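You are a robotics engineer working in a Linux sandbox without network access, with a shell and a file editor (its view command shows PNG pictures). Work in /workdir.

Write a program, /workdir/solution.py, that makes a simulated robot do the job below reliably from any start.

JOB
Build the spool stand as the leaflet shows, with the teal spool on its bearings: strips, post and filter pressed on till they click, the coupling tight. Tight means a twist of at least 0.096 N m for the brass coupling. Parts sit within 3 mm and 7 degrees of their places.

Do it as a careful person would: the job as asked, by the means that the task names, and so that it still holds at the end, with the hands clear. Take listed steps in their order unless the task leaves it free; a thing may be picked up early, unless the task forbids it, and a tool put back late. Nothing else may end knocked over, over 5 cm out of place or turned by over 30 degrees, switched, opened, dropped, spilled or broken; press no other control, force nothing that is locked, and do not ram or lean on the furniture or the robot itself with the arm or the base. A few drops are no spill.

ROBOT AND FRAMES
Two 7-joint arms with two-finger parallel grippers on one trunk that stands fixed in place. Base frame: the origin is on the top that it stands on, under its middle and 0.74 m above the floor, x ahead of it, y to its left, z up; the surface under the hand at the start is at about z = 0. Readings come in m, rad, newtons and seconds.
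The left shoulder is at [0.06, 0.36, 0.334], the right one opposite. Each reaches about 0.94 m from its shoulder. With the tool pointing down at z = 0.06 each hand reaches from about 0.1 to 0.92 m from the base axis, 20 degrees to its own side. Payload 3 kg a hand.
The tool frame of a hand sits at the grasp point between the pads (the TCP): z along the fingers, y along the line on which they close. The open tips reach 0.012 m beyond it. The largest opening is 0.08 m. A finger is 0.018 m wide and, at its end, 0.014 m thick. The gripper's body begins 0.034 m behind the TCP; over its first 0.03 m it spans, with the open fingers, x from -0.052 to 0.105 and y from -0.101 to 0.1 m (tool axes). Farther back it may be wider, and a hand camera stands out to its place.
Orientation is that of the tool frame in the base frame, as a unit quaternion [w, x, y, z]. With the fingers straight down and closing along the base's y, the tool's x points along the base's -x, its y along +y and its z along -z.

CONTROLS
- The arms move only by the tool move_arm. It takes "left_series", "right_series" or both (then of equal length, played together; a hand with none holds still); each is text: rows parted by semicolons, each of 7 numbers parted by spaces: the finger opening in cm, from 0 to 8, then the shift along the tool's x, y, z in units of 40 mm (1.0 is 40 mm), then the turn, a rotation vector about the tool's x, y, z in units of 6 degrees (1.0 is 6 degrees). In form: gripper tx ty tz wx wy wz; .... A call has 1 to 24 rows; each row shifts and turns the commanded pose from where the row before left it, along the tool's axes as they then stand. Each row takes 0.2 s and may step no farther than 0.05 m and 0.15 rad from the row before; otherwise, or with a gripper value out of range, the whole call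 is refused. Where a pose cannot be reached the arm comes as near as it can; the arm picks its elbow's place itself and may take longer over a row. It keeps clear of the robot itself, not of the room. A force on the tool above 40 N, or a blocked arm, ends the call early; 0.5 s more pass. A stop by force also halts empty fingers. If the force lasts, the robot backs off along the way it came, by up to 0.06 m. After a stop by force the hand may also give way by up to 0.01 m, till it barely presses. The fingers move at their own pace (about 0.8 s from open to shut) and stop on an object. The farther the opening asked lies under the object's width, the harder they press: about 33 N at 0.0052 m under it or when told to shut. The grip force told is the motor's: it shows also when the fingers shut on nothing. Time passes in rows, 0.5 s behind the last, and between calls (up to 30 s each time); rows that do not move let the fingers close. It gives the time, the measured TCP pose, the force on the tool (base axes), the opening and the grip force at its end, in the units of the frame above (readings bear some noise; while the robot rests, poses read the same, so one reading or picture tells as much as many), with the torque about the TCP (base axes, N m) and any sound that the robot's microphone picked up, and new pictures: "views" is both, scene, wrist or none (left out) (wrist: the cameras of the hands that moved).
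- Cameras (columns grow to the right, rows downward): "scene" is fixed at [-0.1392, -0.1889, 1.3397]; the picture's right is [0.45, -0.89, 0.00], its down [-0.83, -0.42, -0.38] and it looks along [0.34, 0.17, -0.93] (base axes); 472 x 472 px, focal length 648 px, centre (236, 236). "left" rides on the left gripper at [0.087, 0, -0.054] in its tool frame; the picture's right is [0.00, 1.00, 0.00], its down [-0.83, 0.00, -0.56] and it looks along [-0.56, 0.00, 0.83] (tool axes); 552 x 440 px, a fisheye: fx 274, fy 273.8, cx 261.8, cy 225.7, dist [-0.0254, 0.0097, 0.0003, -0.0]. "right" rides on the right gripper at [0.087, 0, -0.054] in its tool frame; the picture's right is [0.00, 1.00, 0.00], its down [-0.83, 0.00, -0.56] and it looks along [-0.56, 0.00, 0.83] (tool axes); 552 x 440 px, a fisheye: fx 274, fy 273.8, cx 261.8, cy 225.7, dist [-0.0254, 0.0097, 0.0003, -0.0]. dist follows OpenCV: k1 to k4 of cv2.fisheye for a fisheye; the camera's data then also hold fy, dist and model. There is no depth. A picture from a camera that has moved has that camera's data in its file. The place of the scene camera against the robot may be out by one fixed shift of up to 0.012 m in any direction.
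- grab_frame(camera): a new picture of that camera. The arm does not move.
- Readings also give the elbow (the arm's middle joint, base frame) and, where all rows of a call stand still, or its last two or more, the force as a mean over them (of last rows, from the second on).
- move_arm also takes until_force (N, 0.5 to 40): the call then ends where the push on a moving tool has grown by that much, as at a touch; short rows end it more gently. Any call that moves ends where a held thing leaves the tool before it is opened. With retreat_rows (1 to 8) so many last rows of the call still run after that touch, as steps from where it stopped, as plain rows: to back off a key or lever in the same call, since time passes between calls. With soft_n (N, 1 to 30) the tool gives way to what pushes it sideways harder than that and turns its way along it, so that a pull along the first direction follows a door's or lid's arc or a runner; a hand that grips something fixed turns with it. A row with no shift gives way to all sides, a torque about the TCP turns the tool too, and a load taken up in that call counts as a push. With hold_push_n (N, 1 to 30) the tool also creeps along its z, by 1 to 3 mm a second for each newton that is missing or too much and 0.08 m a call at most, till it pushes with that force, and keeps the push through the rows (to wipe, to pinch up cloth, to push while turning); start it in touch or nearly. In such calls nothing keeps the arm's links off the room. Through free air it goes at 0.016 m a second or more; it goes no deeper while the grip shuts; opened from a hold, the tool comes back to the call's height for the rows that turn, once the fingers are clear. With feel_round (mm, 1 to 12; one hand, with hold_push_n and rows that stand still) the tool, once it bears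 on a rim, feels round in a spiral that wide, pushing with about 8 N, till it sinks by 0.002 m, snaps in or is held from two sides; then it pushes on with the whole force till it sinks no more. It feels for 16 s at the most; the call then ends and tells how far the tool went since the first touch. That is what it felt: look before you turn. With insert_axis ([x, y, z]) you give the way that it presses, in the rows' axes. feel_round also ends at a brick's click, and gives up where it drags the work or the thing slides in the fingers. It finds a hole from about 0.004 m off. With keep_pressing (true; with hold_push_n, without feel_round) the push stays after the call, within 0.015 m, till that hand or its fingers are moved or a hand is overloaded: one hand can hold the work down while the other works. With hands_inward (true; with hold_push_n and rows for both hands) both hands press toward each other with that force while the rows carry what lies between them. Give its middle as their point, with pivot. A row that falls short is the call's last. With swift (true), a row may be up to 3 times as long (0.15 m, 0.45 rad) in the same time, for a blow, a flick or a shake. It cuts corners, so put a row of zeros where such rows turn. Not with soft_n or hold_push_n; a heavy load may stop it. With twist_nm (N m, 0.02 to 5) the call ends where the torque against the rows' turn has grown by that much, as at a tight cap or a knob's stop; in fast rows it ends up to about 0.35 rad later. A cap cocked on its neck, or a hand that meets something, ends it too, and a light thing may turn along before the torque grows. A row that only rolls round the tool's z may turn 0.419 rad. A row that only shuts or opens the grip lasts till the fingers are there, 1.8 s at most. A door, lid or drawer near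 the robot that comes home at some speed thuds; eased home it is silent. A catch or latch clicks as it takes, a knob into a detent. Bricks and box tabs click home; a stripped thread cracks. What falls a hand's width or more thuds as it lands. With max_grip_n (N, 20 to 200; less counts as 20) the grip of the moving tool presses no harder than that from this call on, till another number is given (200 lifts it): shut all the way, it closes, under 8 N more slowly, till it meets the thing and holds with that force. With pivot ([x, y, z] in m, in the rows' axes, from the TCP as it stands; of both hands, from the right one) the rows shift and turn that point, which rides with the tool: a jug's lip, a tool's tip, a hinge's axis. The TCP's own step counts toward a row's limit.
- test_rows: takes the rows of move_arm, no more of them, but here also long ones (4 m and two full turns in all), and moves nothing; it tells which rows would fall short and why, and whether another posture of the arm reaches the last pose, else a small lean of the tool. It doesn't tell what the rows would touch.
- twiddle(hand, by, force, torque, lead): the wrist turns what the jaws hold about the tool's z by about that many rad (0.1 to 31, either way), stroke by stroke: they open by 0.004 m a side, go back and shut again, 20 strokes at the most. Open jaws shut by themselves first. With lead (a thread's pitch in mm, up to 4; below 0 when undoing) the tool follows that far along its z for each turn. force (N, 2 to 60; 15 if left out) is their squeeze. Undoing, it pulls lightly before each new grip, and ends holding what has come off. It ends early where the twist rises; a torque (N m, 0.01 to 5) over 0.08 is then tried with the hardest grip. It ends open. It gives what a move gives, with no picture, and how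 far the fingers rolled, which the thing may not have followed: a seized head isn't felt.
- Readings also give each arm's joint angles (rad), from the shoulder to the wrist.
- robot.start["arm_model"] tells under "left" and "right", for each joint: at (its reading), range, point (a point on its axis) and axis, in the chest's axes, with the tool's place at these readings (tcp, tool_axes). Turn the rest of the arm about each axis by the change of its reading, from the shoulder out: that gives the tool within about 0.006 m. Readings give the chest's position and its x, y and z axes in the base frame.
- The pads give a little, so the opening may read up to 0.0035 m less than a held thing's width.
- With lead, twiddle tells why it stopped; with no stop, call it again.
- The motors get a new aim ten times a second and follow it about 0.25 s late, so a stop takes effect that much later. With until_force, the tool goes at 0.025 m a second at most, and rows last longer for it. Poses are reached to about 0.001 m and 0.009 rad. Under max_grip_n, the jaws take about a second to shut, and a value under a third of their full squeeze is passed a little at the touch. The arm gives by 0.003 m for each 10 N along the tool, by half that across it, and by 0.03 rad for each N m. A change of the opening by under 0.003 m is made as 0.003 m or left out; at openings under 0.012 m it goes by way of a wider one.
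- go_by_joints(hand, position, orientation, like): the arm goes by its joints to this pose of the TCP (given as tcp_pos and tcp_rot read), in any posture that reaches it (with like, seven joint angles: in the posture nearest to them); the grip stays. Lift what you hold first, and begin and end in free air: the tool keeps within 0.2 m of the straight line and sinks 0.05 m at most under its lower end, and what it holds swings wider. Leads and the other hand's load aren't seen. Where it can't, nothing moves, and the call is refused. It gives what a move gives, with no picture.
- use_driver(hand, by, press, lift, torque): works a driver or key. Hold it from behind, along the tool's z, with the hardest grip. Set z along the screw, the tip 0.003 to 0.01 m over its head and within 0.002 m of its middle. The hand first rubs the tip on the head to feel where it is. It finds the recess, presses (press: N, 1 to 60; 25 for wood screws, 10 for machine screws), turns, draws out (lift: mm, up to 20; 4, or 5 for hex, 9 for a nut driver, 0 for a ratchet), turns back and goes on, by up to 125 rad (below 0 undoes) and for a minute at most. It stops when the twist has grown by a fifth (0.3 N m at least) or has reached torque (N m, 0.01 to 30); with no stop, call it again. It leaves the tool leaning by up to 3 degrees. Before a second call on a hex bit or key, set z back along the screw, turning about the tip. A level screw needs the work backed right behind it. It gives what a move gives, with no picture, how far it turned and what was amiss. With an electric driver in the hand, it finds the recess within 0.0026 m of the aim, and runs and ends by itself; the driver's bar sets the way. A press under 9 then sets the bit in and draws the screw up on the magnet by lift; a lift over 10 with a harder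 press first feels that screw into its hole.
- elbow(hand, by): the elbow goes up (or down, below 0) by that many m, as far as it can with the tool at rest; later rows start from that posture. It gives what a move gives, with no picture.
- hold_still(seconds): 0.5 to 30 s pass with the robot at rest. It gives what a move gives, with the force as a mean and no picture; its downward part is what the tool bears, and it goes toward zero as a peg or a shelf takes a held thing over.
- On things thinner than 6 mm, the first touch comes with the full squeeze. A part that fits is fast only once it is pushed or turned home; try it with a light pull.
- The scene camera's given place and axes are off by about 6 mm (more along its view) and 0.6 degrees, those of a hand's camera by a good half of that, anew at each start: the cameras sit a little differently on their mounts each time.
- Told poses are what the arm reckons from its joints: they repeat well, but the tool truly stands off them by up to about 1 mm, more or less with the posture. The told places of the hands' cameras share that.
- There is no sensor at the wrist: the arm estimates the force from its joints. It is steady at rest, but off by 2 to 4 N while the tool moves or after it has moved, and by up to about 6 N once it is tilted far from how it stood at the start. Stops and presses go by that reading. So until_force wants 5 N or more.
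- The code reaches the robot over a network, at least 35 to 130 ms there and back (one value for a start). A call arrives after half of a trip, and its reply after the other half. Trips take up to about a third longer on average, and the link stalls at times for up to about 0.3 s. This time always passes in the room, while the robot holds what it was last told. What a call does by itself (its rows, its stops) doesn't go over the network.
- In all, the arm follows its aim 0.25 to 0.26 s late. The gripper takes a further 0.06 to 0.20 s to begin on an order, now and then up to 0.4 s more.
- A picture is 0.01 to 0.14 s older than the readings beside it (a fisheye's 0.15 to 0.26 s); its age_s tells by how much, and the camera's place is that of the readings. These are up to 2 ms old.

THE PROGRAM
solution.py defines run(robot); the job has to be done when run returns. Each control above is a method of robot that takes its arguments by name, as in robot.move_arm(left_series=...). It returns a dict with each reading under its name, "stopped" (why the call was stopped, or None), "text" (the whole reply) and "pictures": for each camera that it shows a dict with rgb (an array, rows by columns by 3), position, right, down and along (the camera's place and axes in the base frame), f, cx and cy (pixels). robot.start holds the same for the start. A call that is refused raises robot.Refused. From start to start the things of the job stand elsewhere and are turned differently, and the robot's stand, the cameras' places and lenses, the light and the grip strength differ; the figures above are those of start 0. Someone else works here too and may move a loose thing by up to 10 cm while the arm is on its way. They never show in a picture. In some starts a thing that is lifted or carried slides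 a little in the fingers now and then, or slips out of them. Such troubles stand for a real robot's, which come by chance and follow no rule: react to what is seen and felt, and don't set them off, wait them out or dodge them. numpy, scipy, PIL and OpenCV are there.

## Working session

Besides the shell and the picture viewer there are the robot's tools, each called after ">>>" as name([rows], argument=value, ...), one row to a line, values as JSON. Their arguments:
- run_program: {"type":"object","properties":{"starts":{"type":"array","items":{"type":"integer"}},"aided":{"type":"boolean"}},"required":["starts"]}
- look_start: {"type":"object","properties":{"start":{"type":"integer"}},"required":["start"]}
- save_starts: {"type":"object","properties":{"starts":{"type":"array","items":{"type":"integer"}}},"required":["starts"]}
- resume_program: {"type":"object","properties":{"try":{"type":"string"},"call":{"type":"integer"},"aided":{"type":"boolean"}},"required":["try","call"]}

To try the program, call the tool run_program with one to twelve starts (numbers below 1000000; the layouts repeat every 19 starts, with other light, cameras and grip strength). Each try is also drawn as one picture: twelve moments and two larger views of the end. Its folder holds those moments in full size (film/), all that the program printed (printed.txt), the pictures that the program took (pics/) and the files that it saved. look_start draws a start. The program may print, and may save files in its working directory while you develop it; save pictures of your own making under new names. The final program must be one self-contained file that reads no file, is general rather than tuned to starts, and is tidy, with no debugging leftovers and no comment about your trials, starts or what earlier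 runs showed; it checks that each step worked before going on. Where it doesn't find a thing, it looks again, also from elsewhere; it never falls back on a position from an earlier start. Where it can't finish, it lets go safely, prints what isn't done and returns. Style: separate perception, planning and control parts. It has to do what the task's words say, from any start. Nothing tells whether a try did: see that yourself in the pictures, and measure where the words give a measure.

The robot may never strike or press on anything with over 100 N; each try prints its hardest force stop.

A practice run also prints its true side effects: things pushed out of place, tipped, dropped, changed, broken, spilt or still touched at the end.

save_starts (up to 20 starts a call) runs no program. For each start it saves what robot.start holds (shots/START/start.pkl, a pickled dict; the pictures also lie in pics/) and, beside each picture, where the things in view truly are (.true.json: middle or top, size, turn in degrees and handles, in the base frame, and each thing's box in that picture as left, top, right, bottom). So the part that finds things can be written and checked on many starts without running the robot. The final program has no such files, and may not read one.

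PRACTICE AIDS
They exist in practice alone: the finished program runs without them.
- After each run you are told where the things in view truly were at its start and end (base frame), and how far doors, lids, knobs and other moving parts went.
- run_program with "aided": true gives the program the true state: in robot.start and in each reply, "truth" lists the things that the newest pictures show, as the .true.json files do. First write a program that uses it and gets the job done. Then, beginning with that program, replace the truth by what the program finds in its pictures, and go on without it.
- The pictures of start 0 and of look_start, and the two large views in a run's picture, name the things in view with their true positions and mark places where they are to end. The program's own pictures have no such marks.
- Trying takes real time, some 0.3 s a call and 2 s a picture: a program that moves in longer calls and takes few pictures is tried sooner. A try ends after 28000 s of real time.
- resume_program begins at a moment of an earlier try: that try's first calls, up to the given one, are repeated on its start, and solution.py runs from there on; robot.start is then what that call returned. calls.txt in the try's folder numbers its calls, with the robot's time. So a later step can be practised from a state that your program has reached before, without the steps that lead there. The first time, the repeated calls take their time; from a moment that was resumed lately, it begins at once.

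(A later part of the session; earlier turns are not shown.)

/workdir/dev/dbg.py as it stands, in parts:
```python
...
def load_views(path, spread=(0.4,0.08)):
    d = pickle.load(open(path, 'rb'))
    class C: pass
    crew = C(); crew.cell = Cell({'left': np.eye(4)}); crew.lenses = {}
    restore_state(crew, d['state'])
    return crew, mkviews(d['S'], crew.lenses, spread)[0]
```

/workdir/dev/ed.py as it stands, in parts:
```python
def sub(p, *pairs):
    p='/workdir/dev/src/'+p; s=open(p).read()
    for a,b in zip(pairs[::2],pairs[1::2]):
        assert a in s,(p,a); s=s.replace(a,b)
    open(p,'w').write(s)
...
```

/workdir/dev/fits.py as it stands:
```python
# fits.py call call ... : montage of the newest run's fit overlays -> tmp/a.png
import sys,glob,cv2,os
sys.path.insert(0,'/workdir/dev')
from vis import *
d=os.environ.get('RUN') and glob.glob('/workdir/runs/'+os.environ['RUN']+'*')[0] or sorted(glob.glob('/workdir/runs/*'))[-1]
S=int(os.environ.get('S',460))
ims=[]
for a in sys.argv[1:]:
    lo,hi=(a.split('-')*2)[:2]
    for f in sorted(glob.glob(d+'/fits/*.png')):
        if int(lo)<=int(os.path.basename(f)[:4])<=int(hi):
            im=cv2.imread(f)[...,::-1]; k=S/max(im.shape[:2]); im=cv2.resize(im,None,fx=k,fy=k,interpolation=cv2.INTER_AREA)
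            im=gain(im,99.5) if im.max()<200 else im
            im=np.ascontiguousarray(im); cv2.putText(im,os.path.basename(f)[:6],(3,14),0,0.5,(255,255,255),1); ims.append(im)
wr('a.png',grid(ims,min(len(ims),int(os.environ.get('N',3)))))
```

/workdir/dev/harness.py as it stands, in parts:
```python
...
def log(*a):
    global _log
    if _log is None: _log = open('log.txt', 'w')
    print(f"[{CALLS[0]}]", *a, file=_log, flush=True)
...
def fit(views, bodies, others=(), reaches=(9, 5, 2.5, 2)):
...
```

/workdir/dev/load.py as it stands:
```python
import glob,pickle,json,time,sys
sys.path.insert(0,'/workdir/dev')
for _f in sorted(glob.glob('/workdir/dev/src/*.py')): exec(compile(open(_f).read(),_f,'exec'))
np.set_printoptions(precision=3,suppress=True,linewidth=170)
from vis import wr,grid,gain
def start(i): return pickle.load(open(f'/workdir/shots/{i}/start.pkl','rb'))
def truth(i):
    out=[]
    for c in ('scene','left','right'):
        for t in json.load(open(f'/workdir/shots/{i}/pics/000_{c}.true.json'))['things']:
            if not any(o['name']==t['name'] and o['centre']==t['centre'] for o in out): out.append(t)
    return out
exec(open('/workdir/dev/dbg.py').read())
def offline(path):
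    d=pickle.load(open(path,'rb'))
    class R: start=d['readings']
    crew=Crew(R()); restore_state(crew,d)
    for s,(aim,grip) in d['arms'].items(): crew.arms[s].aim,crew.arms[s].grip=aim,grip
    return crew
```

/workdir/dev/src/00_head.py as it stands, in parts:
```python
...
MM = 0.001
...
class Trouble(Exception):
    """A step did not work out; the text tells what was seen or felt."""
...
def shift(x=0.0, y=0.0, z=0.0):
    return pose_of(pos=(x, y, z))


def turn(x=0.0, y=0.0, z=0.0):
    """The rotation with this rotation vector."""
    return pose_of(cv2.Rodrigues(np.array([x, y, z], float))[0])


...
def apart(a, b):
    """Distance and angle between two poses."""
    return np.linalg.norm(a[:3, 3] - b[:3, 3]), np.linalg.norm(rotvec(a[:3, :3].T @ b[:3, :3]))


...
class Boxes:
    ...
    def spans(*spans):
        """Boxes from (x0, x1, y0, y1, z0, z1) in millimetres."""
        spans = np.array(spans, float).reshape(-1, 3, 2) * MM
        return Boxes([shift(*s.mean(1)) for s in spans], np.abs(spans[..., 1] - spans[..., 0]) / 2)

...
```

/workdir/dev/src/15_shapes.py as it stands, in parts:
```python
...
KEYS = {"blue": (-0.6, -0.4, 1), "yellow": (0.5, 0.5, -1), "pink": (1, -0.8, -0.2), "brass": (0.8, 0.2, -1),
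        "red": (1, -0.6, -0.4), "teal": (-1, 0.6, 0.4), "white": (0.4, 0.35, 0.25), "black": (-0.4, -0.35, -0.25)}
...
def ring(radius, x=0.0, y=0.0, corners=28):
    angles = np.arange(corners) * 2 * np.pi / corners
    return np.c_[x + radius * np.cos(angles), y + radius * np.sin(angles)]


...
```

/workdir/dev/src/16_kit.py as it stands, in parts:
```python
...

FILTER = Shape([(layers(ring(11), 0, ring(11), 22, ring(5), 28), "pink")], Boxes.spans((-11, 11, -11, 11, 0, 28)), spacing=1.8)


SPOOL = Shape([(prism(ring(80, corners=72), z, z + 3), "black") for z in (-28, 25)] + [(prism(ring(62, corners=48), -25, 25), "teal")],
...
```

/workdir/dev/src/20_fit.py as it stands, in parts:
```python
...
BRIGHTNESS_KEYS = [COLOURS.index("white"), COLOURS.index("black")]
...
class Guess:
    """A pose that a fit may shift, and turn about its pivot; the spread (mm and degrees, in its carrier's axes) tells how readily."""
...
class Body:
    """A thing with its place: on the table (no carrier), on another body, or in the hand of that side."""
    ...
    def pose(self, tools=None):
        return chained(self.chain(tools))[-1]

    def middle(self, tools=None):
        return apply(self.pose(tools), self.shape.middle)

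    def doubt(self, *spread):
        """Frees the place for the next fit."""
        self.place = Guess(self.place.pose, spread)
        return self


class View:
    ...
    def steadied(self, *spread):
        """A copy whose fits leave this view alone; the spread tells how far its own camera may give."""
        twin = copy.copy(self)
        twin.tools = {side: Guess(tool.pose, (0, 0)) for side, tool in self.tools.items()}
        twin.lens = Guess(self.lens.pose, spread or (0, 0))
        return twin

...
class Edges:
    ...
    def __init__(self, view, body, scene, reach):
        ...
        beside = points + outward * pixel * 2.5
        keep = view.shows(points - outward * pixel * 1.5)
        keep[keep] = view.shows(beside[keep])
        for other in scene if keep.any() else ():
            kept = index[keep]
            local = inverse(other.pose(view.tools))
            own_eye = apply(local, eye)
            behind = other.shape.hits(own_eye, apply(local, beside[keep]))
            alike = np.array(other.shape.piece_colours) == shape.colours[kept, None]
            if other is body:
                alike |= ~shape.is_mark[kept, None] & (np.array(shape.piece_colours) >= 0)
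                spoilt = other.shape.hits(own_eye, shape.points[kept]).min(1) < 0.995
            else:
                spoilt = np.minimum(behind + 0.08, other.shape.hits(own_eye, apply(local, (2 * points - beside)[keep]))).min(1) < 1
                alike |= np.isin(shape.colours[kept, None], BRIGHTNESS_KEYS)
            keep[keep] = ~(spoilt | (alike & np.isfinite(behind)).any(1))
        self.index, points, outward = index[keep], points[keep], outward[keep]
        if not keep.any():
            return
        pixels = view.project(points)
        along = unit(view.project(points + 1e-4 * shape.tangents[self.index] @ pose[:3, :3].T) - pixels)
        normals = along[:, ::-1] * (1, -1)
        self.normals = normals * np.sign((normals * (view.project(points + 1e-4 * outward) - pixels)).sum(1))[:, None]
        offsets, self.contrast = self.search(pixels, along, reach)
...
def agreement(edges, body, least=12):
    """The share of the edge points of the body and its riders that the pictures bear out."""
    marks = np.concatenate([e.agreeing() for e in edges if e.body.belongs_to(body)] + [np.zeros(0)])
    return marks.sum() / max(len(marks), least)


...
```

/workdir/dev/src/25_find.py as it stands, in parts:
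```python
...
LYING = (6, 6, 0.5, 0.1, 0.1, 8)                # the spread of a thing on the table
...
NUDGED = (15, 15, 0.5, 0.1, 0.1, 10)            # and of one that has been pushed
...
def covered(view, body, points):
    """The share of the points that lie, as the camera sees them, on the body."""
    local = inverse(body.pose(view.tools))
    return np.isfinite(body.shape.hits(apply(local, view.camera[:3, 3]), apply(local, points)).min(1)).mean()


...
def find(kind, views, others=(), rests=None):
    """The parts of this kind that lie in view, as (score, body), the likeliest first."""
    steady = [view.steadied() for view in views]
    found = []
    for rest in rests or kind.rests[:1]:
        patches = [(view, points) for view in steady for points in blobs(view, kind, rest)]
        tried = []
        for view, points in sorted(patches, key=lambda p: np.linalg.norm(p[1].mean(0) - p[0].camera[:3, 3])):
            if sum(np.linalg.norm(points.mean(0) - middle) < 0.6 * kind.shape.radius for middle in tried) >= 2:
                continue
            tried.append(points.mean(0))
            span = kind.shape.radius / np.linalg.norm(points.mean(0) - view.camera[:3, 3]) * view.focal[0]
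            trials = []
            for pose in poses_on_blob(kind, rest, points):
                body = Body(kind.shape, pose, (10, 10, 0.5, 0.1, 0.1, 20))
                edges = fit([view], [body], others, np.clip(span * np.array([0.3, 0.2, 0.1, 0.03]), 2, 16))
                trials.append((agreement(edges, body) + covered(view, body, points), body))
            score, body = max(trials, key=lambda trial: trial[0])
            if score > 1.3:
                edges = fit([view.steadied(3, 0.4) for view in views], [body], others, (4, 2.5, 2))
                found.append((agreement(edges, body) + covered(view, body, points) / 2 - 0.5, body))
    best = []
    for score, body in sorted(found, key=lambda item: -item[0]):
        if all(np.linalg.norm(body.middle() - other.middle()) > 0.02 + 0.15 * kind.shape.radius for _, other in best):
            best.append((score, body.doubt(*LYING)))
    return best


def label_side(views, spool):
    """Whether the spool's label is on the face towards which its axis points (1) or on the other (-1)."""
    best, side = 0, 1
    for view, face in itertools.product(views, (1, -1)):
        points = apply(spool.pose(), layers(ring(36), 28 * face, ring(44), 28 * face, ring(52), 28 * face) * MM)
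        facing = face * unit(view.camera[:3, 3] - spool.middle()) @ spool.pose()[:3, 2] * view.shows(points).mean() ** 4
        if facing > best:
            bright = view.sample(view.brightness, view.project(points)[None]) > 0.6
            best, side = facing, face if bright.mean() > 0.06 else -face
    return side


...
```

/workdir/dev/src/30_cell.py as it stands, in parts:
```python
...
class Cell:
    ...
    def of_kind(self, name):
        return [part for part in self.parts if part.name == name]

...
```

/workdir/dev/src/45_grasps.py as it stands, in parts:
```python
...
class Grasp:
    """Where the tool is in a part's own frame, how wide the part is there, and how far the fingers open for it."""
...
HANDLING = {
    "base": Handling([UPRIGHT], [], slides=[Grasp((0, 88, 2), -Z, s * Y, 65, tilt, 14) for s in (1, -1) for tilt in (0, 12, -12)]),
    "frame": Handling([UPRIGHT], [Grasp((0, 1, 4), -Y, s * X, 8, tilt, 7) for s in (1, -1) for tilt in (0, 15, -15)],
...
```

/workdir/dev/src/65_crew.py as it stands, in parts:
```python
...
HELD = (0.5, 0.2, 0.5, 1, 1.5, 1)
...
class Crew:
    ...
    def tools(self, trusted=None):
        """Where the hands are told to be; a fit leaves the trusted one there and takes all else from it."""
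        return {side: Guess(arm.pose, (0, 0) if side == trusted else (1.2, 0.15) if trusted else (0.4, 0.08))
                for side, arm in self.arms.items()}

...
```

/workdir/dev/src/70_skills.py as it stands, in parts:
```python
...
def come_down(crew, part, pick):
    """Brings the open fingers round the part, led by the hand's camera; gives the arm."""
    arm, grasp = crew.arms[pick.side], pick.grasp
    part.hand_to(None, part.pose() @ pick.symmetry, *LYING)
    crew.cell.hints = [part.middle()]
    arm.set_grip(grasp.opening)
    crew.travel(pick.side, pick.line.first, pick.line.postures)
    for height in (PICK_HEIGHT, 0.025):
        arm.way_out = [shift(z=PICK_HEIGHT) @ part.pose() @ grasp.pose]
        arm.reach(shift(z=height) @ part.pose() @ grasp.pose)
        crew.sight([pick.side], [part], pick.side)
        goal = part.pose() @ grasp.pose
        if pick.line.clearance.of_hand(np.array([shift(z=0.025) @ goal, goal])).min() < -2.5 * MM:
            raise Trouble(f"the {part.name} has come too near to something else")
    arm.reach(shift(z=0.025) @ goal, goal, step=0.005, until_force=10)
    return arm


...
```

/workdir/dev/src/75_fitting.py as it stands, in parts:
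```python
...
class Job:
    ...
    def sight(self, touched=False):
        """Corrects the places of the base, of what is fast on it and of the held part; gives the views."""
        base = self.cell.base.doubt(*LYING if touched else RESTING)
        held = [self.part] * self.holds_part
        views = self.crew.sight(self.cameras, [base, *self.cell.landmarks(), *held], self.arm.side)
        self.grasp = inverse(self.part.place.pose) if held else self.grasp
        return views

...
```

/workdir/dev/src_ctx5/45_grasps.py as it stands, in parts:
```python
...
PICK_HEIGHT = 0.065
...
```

View /workdir/tmp/a.png

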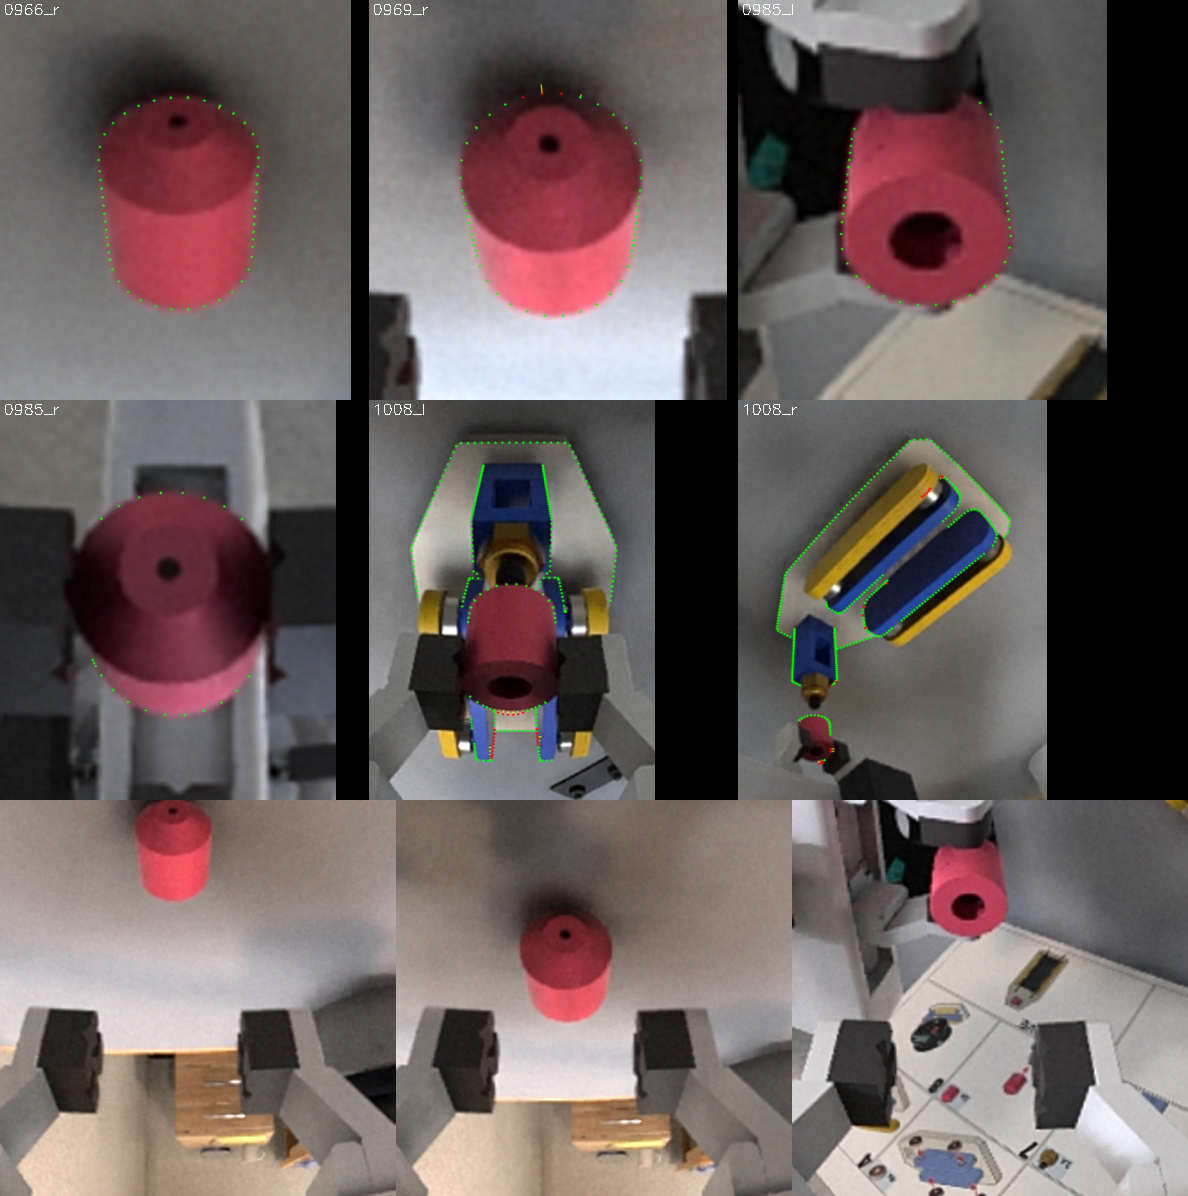

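```bash
cd /workdir; export OMP_NUM_THREADS=1 OPENBLAS_NUM_THREADS=1; grep -E "err (post|coupling)" runs/063_start4/log.txt | cut -c1-60 | tr '\n' ' '; cat dev/dbg.py | head -60; sed -n 30,86p dev/src/15_shapes.py
```

```text
[774]    err post[-0.  -1.8 -0.2] [777]    err post[-0.1 -2.1 -0.3] [783]    err post[-0.  -1.8  0.2] [797]    err post[-0.   0.4  0.6] [801]    err post[-0.2  1.3  0.4] [809]    err post[-0.1  0.   0.6] [840]    err coupling[-0.  -0.2  0.1] [843]    err coupling[-0.6 -0.2 -0.2] [849]    err coupling[-0.9 -0.8 -0.1] [862]    err coupling[ 0.3 -0.2  0.8] [866]    err coupling[ 0.4 -0.   0.6] [874]    err coupling[-0.4  0.2  1. ] def told_lens(pic, tool):
    return inverse(tool) @ pose_of(np.stack([pic['right'],pic['down'],pic['along']],1), pic['position'])
def draw(view, edges, zoom=2, box=None, pad=25):
    im=np.clip(view.image*110,0,255).astype(np.uint8)
    es=[e for e in edges if e.view is view]
    if box is None and es:
        P=np.vstack([view.project(e.points()) for e in es]); lo=np.maximum(P.min(0)-pad,0).astype(int); hi=np.minimum(P.max(0)+pad,view.size).astype(int)
    elif box is None: lo,hi=np.zeros(2,int),view.size
    else: lo,hi=np.array(box[:2]),np.array(box[2:])
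    if zoom>20: zoom=zoom/max(hi-lo)
    im=cv2.resize(im[lo[1]:hi[1],lo[0]:hi[0]],None,fx=zoom,fy=zoom,interpolation=cv2.INTER_CUBIC)
    for e in es:
        P=view.project(e.points()); ok=e.agreeing()
        for p,f,o,c in zip(P,e.found,ok,e.contrast):
            a=((p-lo+.5)*zoom-.5); b=((f-lo+.5)*zoom-.5)
            if c>MIN_CONTRAST: cv2.line(im,tuple((a*16).astype(int)),tuple((b*16).astype(int)),(255,255,0),1,cv2.LINE_AA,4)
            cv2.circle(im,tuple((a*16).astype(int)),18,(0,255,0) if o else (255,0,0),-1,cv2.LINE_AA,4)
    return im
def pp(T): return f"[{T[0,3]/MM:7.2f} {T[1,3]/MM:7.2f} {T[2,3]/MM:7.2f}] r{np.round(rotvec(T)/DEG,2)}"
def off(g): o=g.offset(); return f"{np.round(o[:3]/MM,2)}mm {np.round(o[3:]/DEG,2)}deg"
def mkviews(S, lens=None, spread=(0.4,0.08)):
    lens=lens or {s:Guess(LENS,(5,0.6)) for s in SIDES}
    return [View(s['pic'],s['side'],lens[s['side']],{k:Guess(T,spread) for k,T in s['tools'].items()},s['openings']) for s in S],lens
def show(v): return np.clip(v.image*110,0,255).astype(np.uint8)
def cell_of(i):
    d=pickle.load(open('/workdir/data/cells.pkl','rb'))[i]
    c=Cell({'left':np.eye(4)}); c.left_edge,c.far_edge,c.fixtures=d['le'],d['fe'],Boxes(*d['fx']); [c.enter(KINDS[k],T if k!='spool' or T[1,2]<0 else T@turn(y=np.pi)) for k,T in d['parts']]
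    return c
def all_grasps(p): h = HANDLING[p.name]; return h.holds + h.picks + h.spares + h.slides
def restore_state(crew, d):
    c = crew.cell
    if 'rng' in d: crew.rng = pickle.loads(d['rng'])
    c.left_edge, c.far_edge, c.fixtures = d['le'], d['fe'], Boxes(*d['fx'])
    c.parts = [Part(KINDS[k], T) for k, _, T, _ in d['parts']]
    for p, (_, car, T, sp) in zip(c.parts, d['parts']):
        p.carrier = c.parts[car] if isinstance(car, int) else car; p.place.spread = sp
    if 'fitted' in d:
        c.fitted = {k: c.parts[i] for k, i in d['fitted'].items()}; c.stands = Boxes(*d['stands']); c.hints = d['hints']; c.workplace = d.get('workplace')
        for p, g, pr in zip(c.parts, d['grasps'], d['priors']):
            p.grasp = None if g is None else all_grasps(p)[g]; p.place.prior = pr
        for k, p in c.fitted.items():
            keep = p.place.pose; prior = p.place.prior; c.seat(p, seat_of(c, k)); p.place.pose = keep
            if p.name != 'frame': p.place.prior = prior
    if 'done' in d:
        import types
        c.done = d['done']; crew.troubles = d['troubles']
        for p, o in zip(c.parts, d['origins']): p.origin = o and (types.SimpleNamespace(side=o[0], grasp=all_grasps(p)[o[1]]), o[2])
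        for s, w in d['ways'].items() if hasattr(crew, 'arms') else (): crew.arms[s].way_out = w
    for s, (T, sp) in d['lenses'].items(): crew.lenses[s] = Guess(T, (0, 0)); crew.lenses[s].spread = sp
def load_views(path, spread=(0.4,0.08)):
    d = pickle.load(open(path, 'rb'))
    class C: pass
    crew = C(); crew.cell = Cell({'left': np.eye(4)}); crew.lenses = {}
    restore_state(crew, d['state'])
    return crew, mkviews(d['S'], crew.lenses, spread)[0]
    """A thing as convex pieces, with points on its edges for the camera and boxes for the planner."""

    def __init__(self, pieces, boxes, marks=(), spacing=2.5):
        """pieces: (corners, colour or None); marks: (outline with its colour to the left, z, facing, colour); in mm."""
        self.boxes = boxes
        self.planes, self.piece_colours, samples = [], [], []
        for corners, colour in pieces:
            hull = ConvexHull(corners)
            self.planes.append(np.unique(hull.equations.round(5), axis=0) * (1, 1, 1, MM))
            self.piece_colours.append(COLOURS.index(colour) if colour else -1)
            for face, slot in itertools.product(range(len(hull.simplices)) if colour else (), range(3)):
                other = hull.neighbors[face, slot]
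                one, two = hull.equations[[face, other], :3]
                if face < other and one @ two < 0.9999:
                    a, b = corners[np.delete(hull.simplices[face], slot)]
                    samples += [(*p, *unit(b - a), *one, *two, COLOURS.index(colour), 0) for p in self.along(a, b, spacing)]
        for outline, z, facing, colour in marks:
            corners = layers(outline, z)
            for a, b in zip(corners, np.roll(corners, -1, 0)):
                outward = np.cross(unit(b - a), (0, 0, 1))
                samples += [(*p, *unit(b - a), 0, 0, facing, *outward, COLOURS.index(colour), 1) for p in self.along(a, b, spacing)]
        samples = np.array(samples)
        self.points, self.tangents = samples[:, :3] * MM, samples[:, 3:6]
        self.faces, self.others = samples[:, 6:9], samples[:, 9:12]
        self.colours, self.is_mark = samples[:, 12].astype(int), samples[:, 13] > 0
        self.corners = np.vstack([corners for corners, _ in pieces]) * MM
        self.middle = (self.corners.min(0) + self.corners.max(0)) / 2
        self.radius = np.linalg.norm(self.corners - self.middle, axis=1).max()

    @staticmethod
    def along(a, b, spacing):
        count = max(1, int(np.linalg.norm(b - a) / spacing))
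        return a + (np.arange(count)[:, None] + 0.5) / count * (b - a)

    def edges_seen_from(self, eye):
        """The points on the outline and on the marks that face the eye, with their outward directions."""
        rays = unit(eye - self.points)
        one, two = (rays * self.faces).sum(1), (rays * self.others).sum(1)
        flattest = np.where(self.colours == COLOURS.index("red"), 0.3, 0.12)     # a bearing's seal is sunk
        index = np.nonzero(np.where(self.is_mark, one > flattest, one * two < 0))[0]
        across = unit(np.cross(self.tangents[index], rays[index]))
        side = self.others[index] + self.faces[index] * ~self.is_mark[index, None]
        return index, across * np.sign((across * side).sum(1))[:, None]

    def hits(self, eye, points):
        """Where the ray from the eye through each point enters each piece (1 at the point, infinite for a miss)."""
        out = np.full((len(points), len(self.planes)), np.inf)
        rays = points - eye
        near = np.linalg.norm(np.cross(unit(rays), self.middle - eye), axis=1) < self.radius
        for index, planes in enumerate(self.planes if near.any() else ()):
            slopes = rays[near] @ planes[:, :3].T + 1e-15
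            at = -(planes[:, :3] @ eye + planes[:, 3]) / slopes
            enter, leave = np.where(slopes < 0, at, -np.inf).max(1), np.where(slopes > 0, at, np.inf).min(1)
            out[near, index] = np.where((enter < leave) & (enter > 0), enter, np.inf)
        return out
```

```bash
cd /workdir; export OMP_NUM_THREADS=1 OPENBLAS_NUM_THREADS=1; RUN=063_start4 S=330 N=4 python3 dev/fits.py 774-777 797 840-843 862; cat > tmp/redkey.py <<'E'
exec(open('/workdir/dev/load.py').read())
files=[f for r in ('063_start3','063_start4','057_start12','060_start12') for f in sorted(glob.glob(f'/workdir/runs/{r}/fits/*.pkl'))]
res=[]
for f in files[::2]:
    crew,V=load_views(f)
    bs=[p for p in crew.cell.parts if p.name=='bearing' and not isinstance(p.carrier,Body)]
    held=[p for p in bs if p.carrier]
    if not held:
        bs=[p for p in bs if np.linalg.norm(p.middle()-V[0].tools[V[0].side].pose[:3,3])<0.075]
    else: bs=held
    if not bs: continue
    b=bs[0]; p0=b.place.pose; row=[bool(held)]
    for key in ((1,-.6,-.4),(.8,-.8,-.3),(.6,-.8,-.3),(.4,-.8,-.2)):
        KEYS['red']=key
        for v in V: v.keyed={}
        b.place=Guess(p0@shift(0.0007,0,0.0005),HELD if held else LYING)
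        e=fit([v.steadied() for v in V],[b],crew.cell.parts)
        row+=[agreement(e,b),np.linalg.norm(b.place.pose[:3,3]-p0[:3,3])/MM]
    res.append(row)
res=np.array(res)
for h in (0,1):
    r=res[res[:,0]==h]; print(h,len(r)); print(np.percentile(r[:,1:],[0,5,25,50,95,100],axis=0))
E
python3 tmp/redkey.py
```

```text
0 8
[[1.    0.595 0.75  0.663 0.688 0.668 0.667 0.667]
 [1.    0.618 0.779 0.718 0.695 0.725 0.681 0.724]
 [1.    0.714 0.833 0.872 0.755 0.868 0.74  0.862]
 [1.    0.789 0.917 0.972 0.823 1.022 0.792 1.03 ]
 [1.    0.991 1.    1.267 1.    1.298 0.978 1.256]
 [1.    1.052 1.    1.32  1.    1.312 1.    1.278]]
1 82
[[0.    0.141 0.    0.154 0.    0.195 0.    0.207]
 [0.341 0.267 0.507 0.272 0.5   0.269 0.477 0.277]
 [0.544 0.589 0.553 0.644 0.539 0.665 0.526 0.671]
 [0.678 0.698 0.602 0.683 0.582 0.701 0.565 0.711]
 [0.989 0.86  0.938 0.86  0.927 0.866 0.906 0.888]
 [1.    1.241 1.    1.243 0.979 1.258 0.979 1.265]]
```

View /workdir/tmp/a.png

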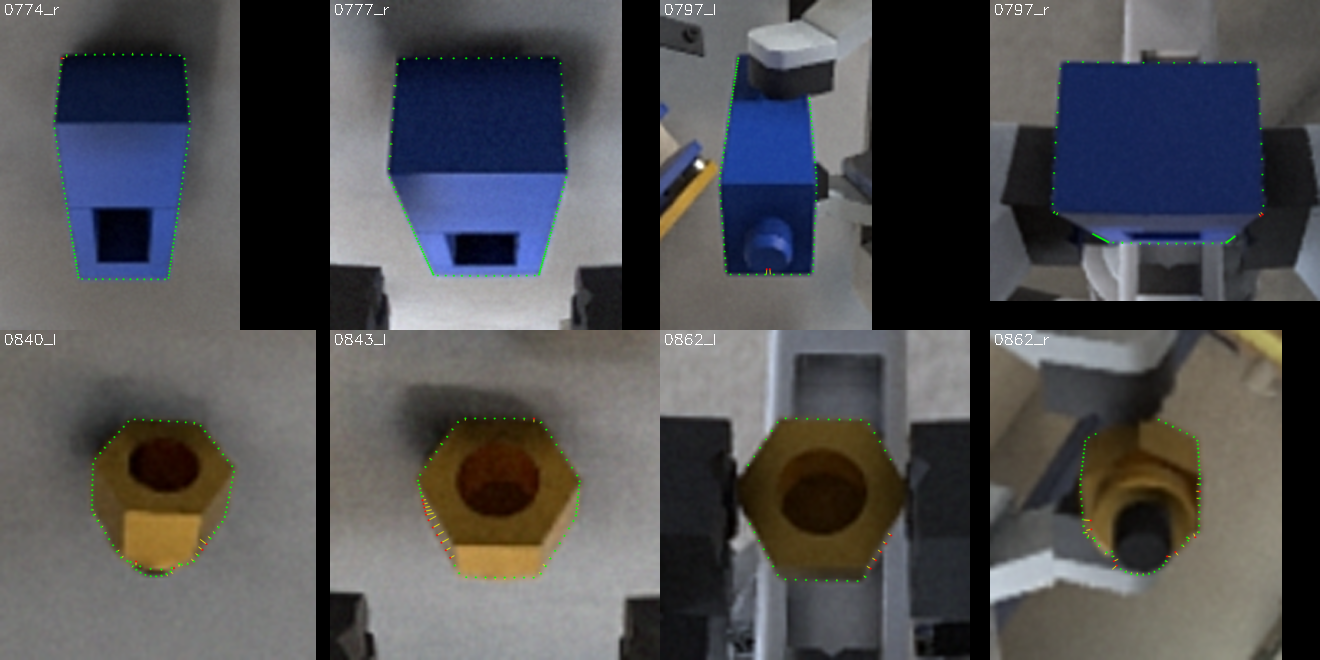

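```bash
cd /workdir; cat dev/src/30_cell.py; ls data; cat dev/ed.py
```

```text
# ======================================================================================
# What is known of the room and the things in it
# ======================================================================================

TABLE = Boxes.spans((-400, 1200, -1500, 1500, -100, 0))
CAMERA_POLE = Boxes.spans((-60, 48, -48, 48, 0, 70), (-150, 55, -45, 45, 70, 130), (-250, 20, -120, 45, 130, 1300))


CHOCK = Boxes.spans((-54, 54, -84, -61, -38, 38))       # in the spool's axes
HOLDER = Boxes.spans((-22, 22, -22, 22, -14.5, -4))     # what stays of the holder under a bearing, in its axes

# How far seated parts may be off their places, and the point about which a frame leans in its slot.
PLAY = {"frame": (0.2, 0.25, 0.2, 0.25, 1.5, 0.3), "bearing": (0.1, 0.1, 1.5, 1, 1, 0), "post": (0.2, 0.3),
        "coupling": (0.2, 0.2, 0.6, 0.3, 0.3, 8)}
FRAME_FOOT = np.array([0, -30, PLATE / 2]) * MM


class Part(Body):
    """A body of the kit; while a hand holds it, with its grasp, and with the pick and the pose that it was taken from."""

    def __init__(self, kind, pose):
        super().__init__(kind.shape, pose, LYING)
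        self.kind, self.name, self.grasp, self.origin = kind, kind.name, None, None

    def hand_to(self, carrier, pose, *spread):
        self.carrier, self.place = carrier, Guess(pose, spread)

    def boxes(self):
        return self.shape.boxes.moved(self.pose())


class Cell:
    """The fixed obstacles and the parts."""

    def __init__(self, hands):
        """Till the survey has told more, only the air between and above the hands counts as free."""
        self.left_edge = max(hands["left"][1, 3] + 0.125, 0.49)
        self.far_edge = max(hand[0, 3] for hand in hands.values()) + 0.07
        self.fixtures = Boxes.spans((100, 1200, -1500, 1500, 0, 190))
        self.stands = Boxes()   # the chock and the holder
        self.parts = []
        self.fitted = {}        # the part of each step that is on its seat
        self.done = set()       # the steps whose part is also fast, as far as it has to be
        self.hints = []         # places near which lost parts may be
        self.workplace = None   # the pose of the base that was last found good for the work

    @property
    def base(self):
        return self.of_kind("base")[0]

    def with_parts(self, parts):
        """A cell like this one with only those parts in it."""
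        twin = copy.copy(self)
        twin.parts, twin.fitted = parts, {step: part for step, part in self.fitted.items() if part in parts}
        return twin

    def movables(self):
        """The parts that may be moved out of the way."""
        return [part for part in self.lying() if part.name != "spool" and part.pose()[2, 3] < 12 * MM]

    def enter(self, kind, pose):
        part = Part(kind, pose)
        self.parts.append(part)
        if kind.name == "spool" or kind.name == "bearing" and pose[2, 3] > 0.01:
            self.stands = self.stands + (CHOCK if kind.name == "spool" else HOLDER).moved(pose)
        return part

    def seat(self, part, seat, spin=UPRIGHT):
        pivot = FRAME_FOOT * (part.name == "frame")
        part.carrier, part.place = seat.carrier, Guess(seat.pose @ spin, PLAY.get(part.name, (0, 0)), pivot)
        self.fitted[seat.step] = part

    def lose(self, part, near):
        """Forgets a part that is not where it was thought to be, and all that sat on it."""
        for other in [other for other in self.parts if other.carrier is part]:
            self.lose(other, near)
        self.parts.remove(part)
        self.fitted = {step: other for step, other in self.fitted.items() if other is not part}
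        self.done &= set(self.fitted)
        self.hints.append(np.array([near[0], near[1], 0]))

    def missing(self):
        return [kind for kind in KINDS.values() if len(self.of_kind(kind.name)) < kind.count]

    def of_kind(self, name):
        return [part for part in self.parts if part.name == name]

    def held_by(self, side):
        return next((part for part in self.parts if part.carrier == side), None)

    def carried(self):
        return self.held_by("left") or self.held_by("right")

    def lying(self, *names):
        """The parts on the table: all but the base, or those with these names."""
        return [part for part in self.parts if part.carrier is None and (part.name in names if names else part.name != "base")]

    def standing(self):
        return [part for part in self.parts if part.carrier not in SIDES]

    def landmarks(self):
        """The parts that are fast on the base and tell its place well."""
        return [part for step, part in self.fitted.items() if step in self.done and part.name in ("frame", "bearing", "post")]

    def rails(self):
        """The frames in the base with what sits on them."""
        return [part for part in self.fitted.values() if part.name in ("frame", "bearing", "strip")]

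    def room(self):
        walls = Boxes.spans((-400, 1200, self.left_edge / MM + 5, 2000, 0, 1500), (self.far_edge / MM + 5, 2000, -1500, 1500, 0, 1500))
        return CAMERA_POLE + walls + self.fixtures + self.stands

    def obstacles(self, without=(), table=TABLE):
        return sum((part.boxes() for part in self.standing() if part not in without), table + self.room())

    def is_open_table(self, body):
        """Whether a body lies on the table, clear of the fixtures and of the other parts."""
        middle = body.middle()
        others = [part for part in self.standing() if part.name != "base" or middle[2] < BASE_TOP * MM]
        boxes = sum((part.boxes() for part in others), self.fixtures + CAMERA_POLE)
        return -0.1 < middle[0] < self.far_edge and middle[1] < self.left_edge and boxes.distances(middle[None]).min() > 3 * MM


def furnish(cell, views, far_views):
    """Enters the walls, the leaflet, the base and the spool into the cell."""
    left_edge, far_edge = find_table_edges(views + far_views)
    bases, spools = (find(KINDS[name], views) for name in ("base", "spool"))
    if None in (left_edge, far_edge) or not bases or bases[0][0] < 0.6 or not spools or spools[0][0] < 0.5:
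        raise Trouble("the table's edges, the base or the spool are not in sight")
    base, spool = bases[0][1], spools[0][1]
    score, leaflet = find_leaflet(views, far_edge, base.middle()[1])
    if score < 0.4:
        raise Trouble("the leaflet is not in sight")
    # To the right of the spool lie the things of another job, with a leaflet of their own.
    corner = apply(leaflet.pose(), (0.21, 0, 0))
    other_leaflet = Boxes.spans((0, 900, 0, 324, -200, 2)).moved(shift(*corner) @ turn(z=-np.pi / 2) @ turn(x=LEAFLET_SLOPE))
    other_things = Boxes.spans((250, 600, -1200, spool.middle()[1] / MM - 75, 0, 45))
    cell.left_edge, cell.far_edge = left_edge, far_edge
    cell.fixtures = LEAFLET.boxes.moved(leaflet.pose()) + other_leaflet + other_things
    cell.enter(KINDS["base"], base.pose())
    cell.enter(KINDS["spool"], label_first(views, spool))


def label_first(views, spool):
    """The spool's pose with its axis towards its label."""
    return spool.pose() @ turn(y=np.pi * (label_side(views, spool) < 0))


def find_loose(cell, kind, views, rests=None):
    """Enters the missing parts of this kind that the views show on the open table."""
    for score, body in find(kind, views, cell.standing(), rests):
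        if score > 0.3 and kind in cell.missing() and cell.is_open_table(body):
            cell.enter(kind, label_first(views, body) if kind.name == "spool" else body.pose())


def seek_on_seat(cell, views, part):
    """Seeks a part on its seat and on the way there; gives the agreement (None if it is hidden) and how it stands off the seat."""
    seated, found = part.place, []
    for height in np.array([0, 4, 8, 12]) * MM:
        part.place = Guess(shift(z=height) @ seated.prior, (2, 3))
        edges = fit(views, [part], cell.parts)
        part.place.prior = seated.prior
        found += [(agreement(edges, part) - 10 * height, part.place.offset())] * in_sight(edges, part)
        if not found or found[-1][0] > 0.7:
            break
    part.place = seated
    return max(found, key=lambda one: one[0], default=(None, np.zeros(6)))


def revise(cell, views):
    """Brings the cell up to date by the views: the base's place, the parts that are gone, and those that turn up."""
    views, base = [view.steadied(0.7, 0.1) for view in views], cell.base.doubt(*LYING)
    edges = track(views, [base, *cell.landmarks()], cell.parts, {base: NUDGED})
    if in_sight(edges, base, 100) and agreement(edges, base) < 0.5:
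        for score, body in find(KINDS["base"], views)[:1]:
            base.place = body.place if score > 0.5 else base.place
    covered = [part for step, part in cell.fitted.items() if step[0] == "bearing" and ("strip", step[1]) in cell.fitted]
    for part in [part for part in cell.standing() if part not in [base, *covered]]:
        near = [view for view in views if np.linalg.norm(view.camera[:3, 3] - part.middle()) < 0.36]
        if part.carrier is None:
            edges = fit(near, [part.doubt(*LYING)], cell.parts, (5, 3, 2))
            gone = in_sight(edges, part, 24) and agreement(edges, part) < 0.4
        else:
            score, _ = seek_on_seat(cell, near, part)
            gone = score is not None and score < 0.2
        if gone and part in cell.parts:
            cell.lose(part, part.middle())
    for kind in cell.missing():
        find_loose(cell, kind, views, kind.rests)


cells.pkl
survey0.pkl
survey1.pkl
survey10.pkl
survey11.pkl
survey12.pkl
survey13.pkl
survey14.pkl
survey15.pkl
survey16.pkl
survey17.pkl
survey18.pkl
survey2.pkl
survey3.pkl
survey4.pkl
survey5.pkl
survey6.pkl
survey7.pkl
survey8.pkl
survey9.pkl
def sub(p, *pairs):
    p='/workdir/dev/src/'+p; s=open(p).read()
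    for a,b in zip(pairs[::2],pairs[1::2]):
        assert a in s,(p,a); s=s.replace(a,b)
    open(p,'w').write(s)
def cut(p,a,b,new):
    p='/workdir/dev/src/'+p; s=open(p).read(); i=s.index(a); j=s.index(b,i) if b else len(s)
    open(p,'w').write(s[:i]+new+s[j:])
```

```bash
cd /workdir; export OMP_NUM_THREADS=1 OPENBLAS_NUM_THREADS=1; python3 - <<'E'
import sys; sys.path.insert(0,'dev')
from ed import *
sub('16_kit.py','''Boxes.spans((-11, 11, -11, 11, 0, 28)), spacing=1.8)

''','''Boxes.spans((-11, 11, -11, 11, 0, 28)),
               [(ring(4.8, corners=20)[::-1], 0, -1, "pink")], 1.8)
''')
sub('25_find.py','''            score, body = max(trials, key=lambda trial: trial[0])
            if score > 1.3:
                edges = fit([view.steadied(3, 0.4) for view in views], [body], others, (4, 2.5, 2))
                found.append((agreement(edges, body) + covered(view, body, points) / 2 - 0.5, body))
''','''            trials = [body for score, body in sorted(trials, key=lambda trial: -trial[0]) if score > 1.3]
            other_way_round = [body for body in trials if apart(body.pose(), trials[0].pose())[1] > 2.6]
            for body in trials[:1] + other_way_round[:1]:
                edges = fit([view.steadied(3, 0.4) for view in views], [body], others, (4, 2.5, 2))
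                found.append((agreement(edges, body) + covered(view, body, points) / 2 - 0.5, body))
''','''def label_side(''','''def turn_round(views, body, others):
    """Turns a lying body end for end if the views bear that out much better; tells whether they do."""
    views, middle = [view.steadied() for view in views], body.middle()
    twin = Body(body.shape, shift(*middle) @ turn(z=np.pi) @ shift(*-middle) @ body.pose(), NUDGED)
    edges = fit(views, [twin], [other for other in others if other is not body], (36, 24, 16, 10, 6, 3, 2))
    better = agreement(edges, twin) > agreement(fit(views, [body], others, (2,)), body) + 0.12
    if better:
        body.place = twin.doubt(*LYING).place
    return better


def label_side(''')
sub('70_skills.py','''        crew.sight([pick.side], [part], pick.side)
        goal = part.pose() @ grasp.pose
''','''        views = crew.sight([pick.side], [part], pick.side)
        if part.kind.rests[0][2, 2] < 0.5 and height == PICK_HEIGHT and turn_round(views, part, crew.cell.parts):
            raise Trouble(f"the {part.name} lies the other way round")
        goal = part.pose() @ grasp.pose
''')
sub('70_skills.py','part.kind.rests[0][2, 2] < 0.5 and','part.name in ("post", "coupling", "filter") and')
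sub('45_grasps.py','slides=[Grasp((0, 88, 2), -Z, s * Y, 65, tilt, 14) for s in (1, -1) for tilt in (0, 12, -12)]','slides=[Grasp((0, 91.2, 6.5), -Z, s * X, 9.6, tilt, 6) for s in (1, -1) for tilt in (0, 12, -12)]')
E
cat > tmp/flip.py <<'E'
exec(open('/workdir/dev/load.py').read())
import re
for r in ('062_start12','063_start4'):
    for l in open(f'/workdir/runs/{r}/log.txt'):
        m=re.match(r'\[(\d+)\]\s+err (post|coupling|filter)',l)
        if not m: continue
        f=glob.glob(f'/workdir/runs/{r}/fits/{int(m[1]):04d}*.pkl')
        if not f: continue
        crew,V=load_views(f[0]); p=crew.cell.of_kind(m[2])[0]
        if p.carrier: continue
        a=agreement(fit([v.steadied() for v in V],[p],crew.cell.parts),p); t=time.time()
        b=turn_round(V,p,crew.cell.parts); t=time.time()-t
        a2=agreement(fit([v.steadied() for v in V],[p],crew.cell.parts),p)
        print(r,m[1],m[2],round(a,2),b,round(a2,2),np.round(p.middle()/MM),round(t,2))
E
python3 tmp/flip.py; python3 -c "
import pickle; d=pickle.load(open('data/survey4.pkl','rb')); print(type(d), d.keys() if isinstance(d,dict) else len(d))"; ls dev/*.py; cat dev/par.sh
```

```text
062_start12 746 post 0.98 False 0.97 [404. 303.  10.] 0.05
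062_start12 749 post 0.97 False 0.97 [404. 304.  10.] 0.04
062_start12 820 coupling 0.94 False 0.94 [358. 387.   9.] 0.04
062_start12 823 coupling 0.99 False 0.99 [357. 387.   9.] 0.04
062_start12 943 filter 1.0 False 1.0 [207. 116.  11.] 0.03
062_start12 946 filter 0.96 False 0.96 [207. 116.  11.] 0.03
063_start4 774 post 0.99 False 0.99 [308. 224.  10.] 0.04
063_start4 777 post 1.0 False 1.0 [308. 224.  10.] 0.04
063_start4 840 coupling 0.95 False 0.95 [300. 369.   9.] 0.04
063_start4 843 coupling 0.82 False 0.84 [299. 369.   9.] 0.04
063_start4 966 filter 1.0 False 1.0 [189. 113.  11.] 0.03
063_start4 969 filter 0.94 False 0.94 [188. 113.  11.] 0.03
<class 'list'> 6
dev/build.py
dev/crop.py
dev/dbg.py
dev/ed.py
dev/fits.py
dev/harness.py
dev/kin0.py
dev/lib0.py
dev/load.py
dev/mkcells.py
dev/mock.py
dev/plot.py
dev/pview.py
dev/refine.py
dev/t1.py
dev/t_find.py
dev/t_fit.py
dev/t_plan.py
dev/vis.py
dev/x1.py
dev/x2.py
dev/x_bear.py
dev/x_probe.py
dev/x_strip.py
dev/x_survey.py
dev/xlib.py
#!/bin/bash
# par.sh script args.. : runs the script on the args in two halves
export OMP_NUM_THREADS=1 OPENBLAS_NUM_THREADS=1; s=$1; shift
printf '%s\n' "$@" | xargs -P2 -n1 python3 $s 2>&1
```

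```bash
cd /workdir; export OMP_NUM_THREADS=1 OPENBLAS_NUM_THREADS=1; python3 - <<'E'
import sys; sys.path.insert(0,'dev')
from ed import *
sub('20_fit.py','''            alike = np.array(other.shape.piece_colours) == shape.colours[kept, None]
            if other is body:
                alike |= ~shape''','''            if other is body:
                alike = ~shape''','''                alike |= np.isin(shape.colours[kept, None], BRIGHTNESS_KEYS)
''','''                alike = (other.shape.piece_colours == shape.colours[kept, None]) | np.isin(shape.colours[kept, None], BRIGHTNESS_KEYS)
''')
E
python3 tmp/flip.py; cat dev/mkcells.py; cat dev/mock.py | head -80
```

```text
062_start12 746 post 0.98 False 0.97 [404. 303.  10.] 0.04
062_start12 749 post 0.97 False 0.97 [404. 304.  10.] 0.04
062_start12 820 coupling 0.94 False 0.94 [358. 387.   9.] 0.04
062_start12 823 coupling 0.99 False 0.99 [357. 387.   9.] 0.04
062_start12 943 filter 1.0 False 1.0 [207. 116.  11.] 0.04
062_start12 946 filter 0.93 False 0.93 [207. 116.  11.] 0.04
063_start4 774 post 0.99 False 0.99 [308. 224.  10.] 0.04
063_start4 777 post 1.0 False 1.0 [308. 224.  10.] 0.04
063_start4 840 coupling 0.95 False 0.95 [300. 369.   9.] 0.05
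063_start4 843 coupling 0.82 False 0.84 [299. 369.   9.] 0.04
063_start4 966 filter 0.72 True 0.98 [195. 113.  11.] 0.04
063_start4 969 filter 0.72 True 0.94 [194. 112.  11.] 0.03
exec(open('dev/load.py').read())
out={}
for i in range(19):
    S=pickle.load(open(f'data/survey{i}.pkl','rb')); V,_=mkviews(S)
    cell=Cell(S[0]['tools']); furnish(cell,V[2:],V[:2])
    for k,n in (('frame',2),('strip',2),('post',1),('bearing',4),('filter',1),('coupling',1)):
        f=loose_parts(cell,KINDS[k],V[2:],n)
        T=truth(i); nm={'frame':'side frame','bearing':'ball bearing'}.get(k,k)
        d=[min([np.linalg.norm(b.middle()[:2]-t['centre'][:2]) for t in T if nm in t['name']],default=9) for b in f]
        if len(f)<n or max(d)>0.012: print(i,k,d,[np.round(b.middle(),3) for b in f])
    out[i]=dict(le=cell.left_edge,fe=cell.far_edge,fx=(cell.fixtures.poses,cell.fixtures.halves),parts=[(p.kind.name,p.pose()) for p in cell.parts])
pickle.dump(out,open('data/cells.pkl','wb'))
exec(open('/workdir/dev/load.py').read())
import types,traceback
S=dict(calls=0,zmax=0,gap=9,notes=[],step=None,width=0.0266,strokes=0)
def put(arm,q):
    T=arm.kinematics.tool(q); r=arm.link.readings; s=arm.side
    r[s+'_joint angles']=q; r[s+'_tcp_pos']=T[:3,3]; r[s+'_tcp_rot']=np.roll(Rotation.from_matrix(T[:3,:3]).as_quat(),1)
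    S['zmax']=max(S['zmax'],T[2,3])
    o=CREW.arms[OTHER[s]]; a,b=(x.kinematics.balls(x.kinematics.frames(x.joints))[0] for x in (arm,o))
    g=(np.linalg.norm(a[:,None]-b,axis=-1)-LINK_BALLS[:,4:]-LINK_BALLS[:,4]).min()
    if g<S['gap']: S['gap']=g; S['where']=S['step']
def play(self,poses,grips=None,**o):
    S['calls']+=1
    Q=self.kinematics.follow(self.joints,poses,0 if grips else 0.03)
    if Q is None and os.environ.get('V'):
        q=self.joints
        for k,p in enumerate(poses):
            n=self.kinematics.follow(q,[p],0.03)
            if n is None: sys.stdout.write(f"OOR {S['step']} {self.side} {k}/{len(poses)} q0 {self.joints.round(2)} q {q.round(2)} slack {self.kinematics.slack(q):.2f} {p[:3,3].round(3)}\n"); break
            q=n[0]
    if Q is None: raise Trouble('mock: out of reach '+'<'.join(f.name for f in traceback.extract_stack()[-3:-7:-1]))
    for q in Q: put(self,q)
    self.aim=poses[-1]
    if grips:
        self.grip=grips[-1]; self.link.readings[self.side+'_gripper_width']=self.grip or S['width']; S['width']=0.0266; self.link.clicks+=1
    self.link.clicks+=o.get('until_force',0)>20
    return dict(stopped=None)
def swing(self,path):
    for p in path:
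        S['calls']+=int(np.ceil(np.abs((p-self.joints)/[0.7,0.6,0.9,0.7,1.2,1.0,1.8]).max()))
        for q in np.linspace(self.joints,p,12): put(self,q)
    self.aim=self.pose
def twiddle(self,a,t,p):
    self.play(between(self.aim,self.aim@turn(z=a),1,.12)); S['strokes']+=1; return S['strokes']>2
Arm.play,Arm.swing,Arm.twiddle=play,swing,twiddle
def sight(self,sides,parts,trusted): S['calls']+=1+len(sides); return [types.SimpleNamespace(tools=self.tools(trusted))]
Crew.sight=sight; Crew.look=lambda self,*s,**k:[]
Job.verify=lambda *a:None; revise=lambda *a:None
_grip=grip
def grip(arm,part,g): S['width']=g.width; _grip(arm,part,g)
_watch=Job.bring
def watch(self):
    _watch(self)
    if len(self.cameras)<2: S['notes'].append('nowatch '+self.seat.name[:2])
Job.bring=watch
_do=do_step
def do_step(crew,step): S['step']=step; _do(crew,step)
import os
if os.environ.get('V'):
    _pp=plan_path
    def plan_path(cl,a,b,rng,*aa,**k):
        t=time.time(); r=_pp(cl,a,b,rng,*aa,**k)
        if not r and k.get('wanted'):
            if 'make_way' not in [f.name for f in traceback.extract_stack()]: pickle.dump((cl,a,b),open(f"/workdir/tmp/pp_{i}_{S['step'] and S['step'][0]}.pkl",'wb'))
            K=cl.kinematics; ('make_way' not in [f.name for f in traceback.extract_stack()]) and sys.stdout.write(f"{S['step']} {'<'.join(f.name for f in traceback.extract_stack()[-2:-6:-1])} sh{K.shoulder[1]:.1f} {K.tool(a)[:3,3].round(2)}->{K.tool(b)[:3,3].round(2)} {(cl.of(np.array([a,b]))/MM).round().tolist()} dq{(b-a).round(1)} {time.time()-t:.0f}s\n")
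        return r
if os.environ.get('V'):
    _cw=Crew.clear_the_way
    def cw(self,side,goal,then):
        try: _cw(self,side,goal,then)
        except NoWay:
            o=OTHER[side]; L=self.clearance_now(o,[goal,*then]); g=L.from_other_arm(self.waiting_postures[o])
            sys.stdout.write(f"CLEAR {S['step']} {side} {self.arms[side].pose[:3,3].round(2)}->{self.kinematics[side].tool(goal)[:3,3].round(2)} other {self.arms[o].pose[:3,3].round(2)} best {g.max()/MM:.0f} {(self.clearance(side).of(np.array([self.arms[side].joints,goal]))[:,0]/MM).round()} {bool(_pp(self.clearance(side),self.arms[side].joints,goal,self.rng))}\n")
            pickle.dump((self.clearance_now(side),self.arms[side].joints,goal),open(f"/workdir/tmp/cw_{i}.pkl",'wb')); raise
    Crew.clear_the_way=cw
if os.environ.get('V'):
    _g=Crew.gather
    def gat(self,*goals):
        try: _g(self,*goals)
        except NoWay:
            (s1,q1,_),(s2,q2,_)=goals; c=self.clearance_now(s1,q2)
            sys.stdout.write(f"GATHER {S['step']} {s1} {(c.of(q1)/MM).round()} {(self.clearance_now(s2,q1).of(q2)/MM).round()}\n"); pickle.dump((c,q1,q1),open(f"/workdir/tmp/ga_{i}.pkl",'wb')); raise
    Crew.gather=gat
for a in sys.argv[1:]:
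    i,_,seed=a.partition('.'); i=int(i)
    S.update(calls=0,zmax=0,gap=9,notes=[],step=None,strokes=0); t=time.time()
    crew=CREW=Crew(types.SimpleNamespace(start=start(i))); crew.cell=cell_of(i); crew.rng=np.random.default_rng(int(seed or 0))
    if seed:
        for _ in range(200):
            p=crew.cell.base if int(seed)%2 else crew.rng.choice(crew.cell.lying()); keep=p.place.pose; an=crew.rng.uniform(0,7)
            T=shift(*crew.rng.uniform(.05,.1)*np.array([np.cos(an),np.sin(an)]))@keep
```

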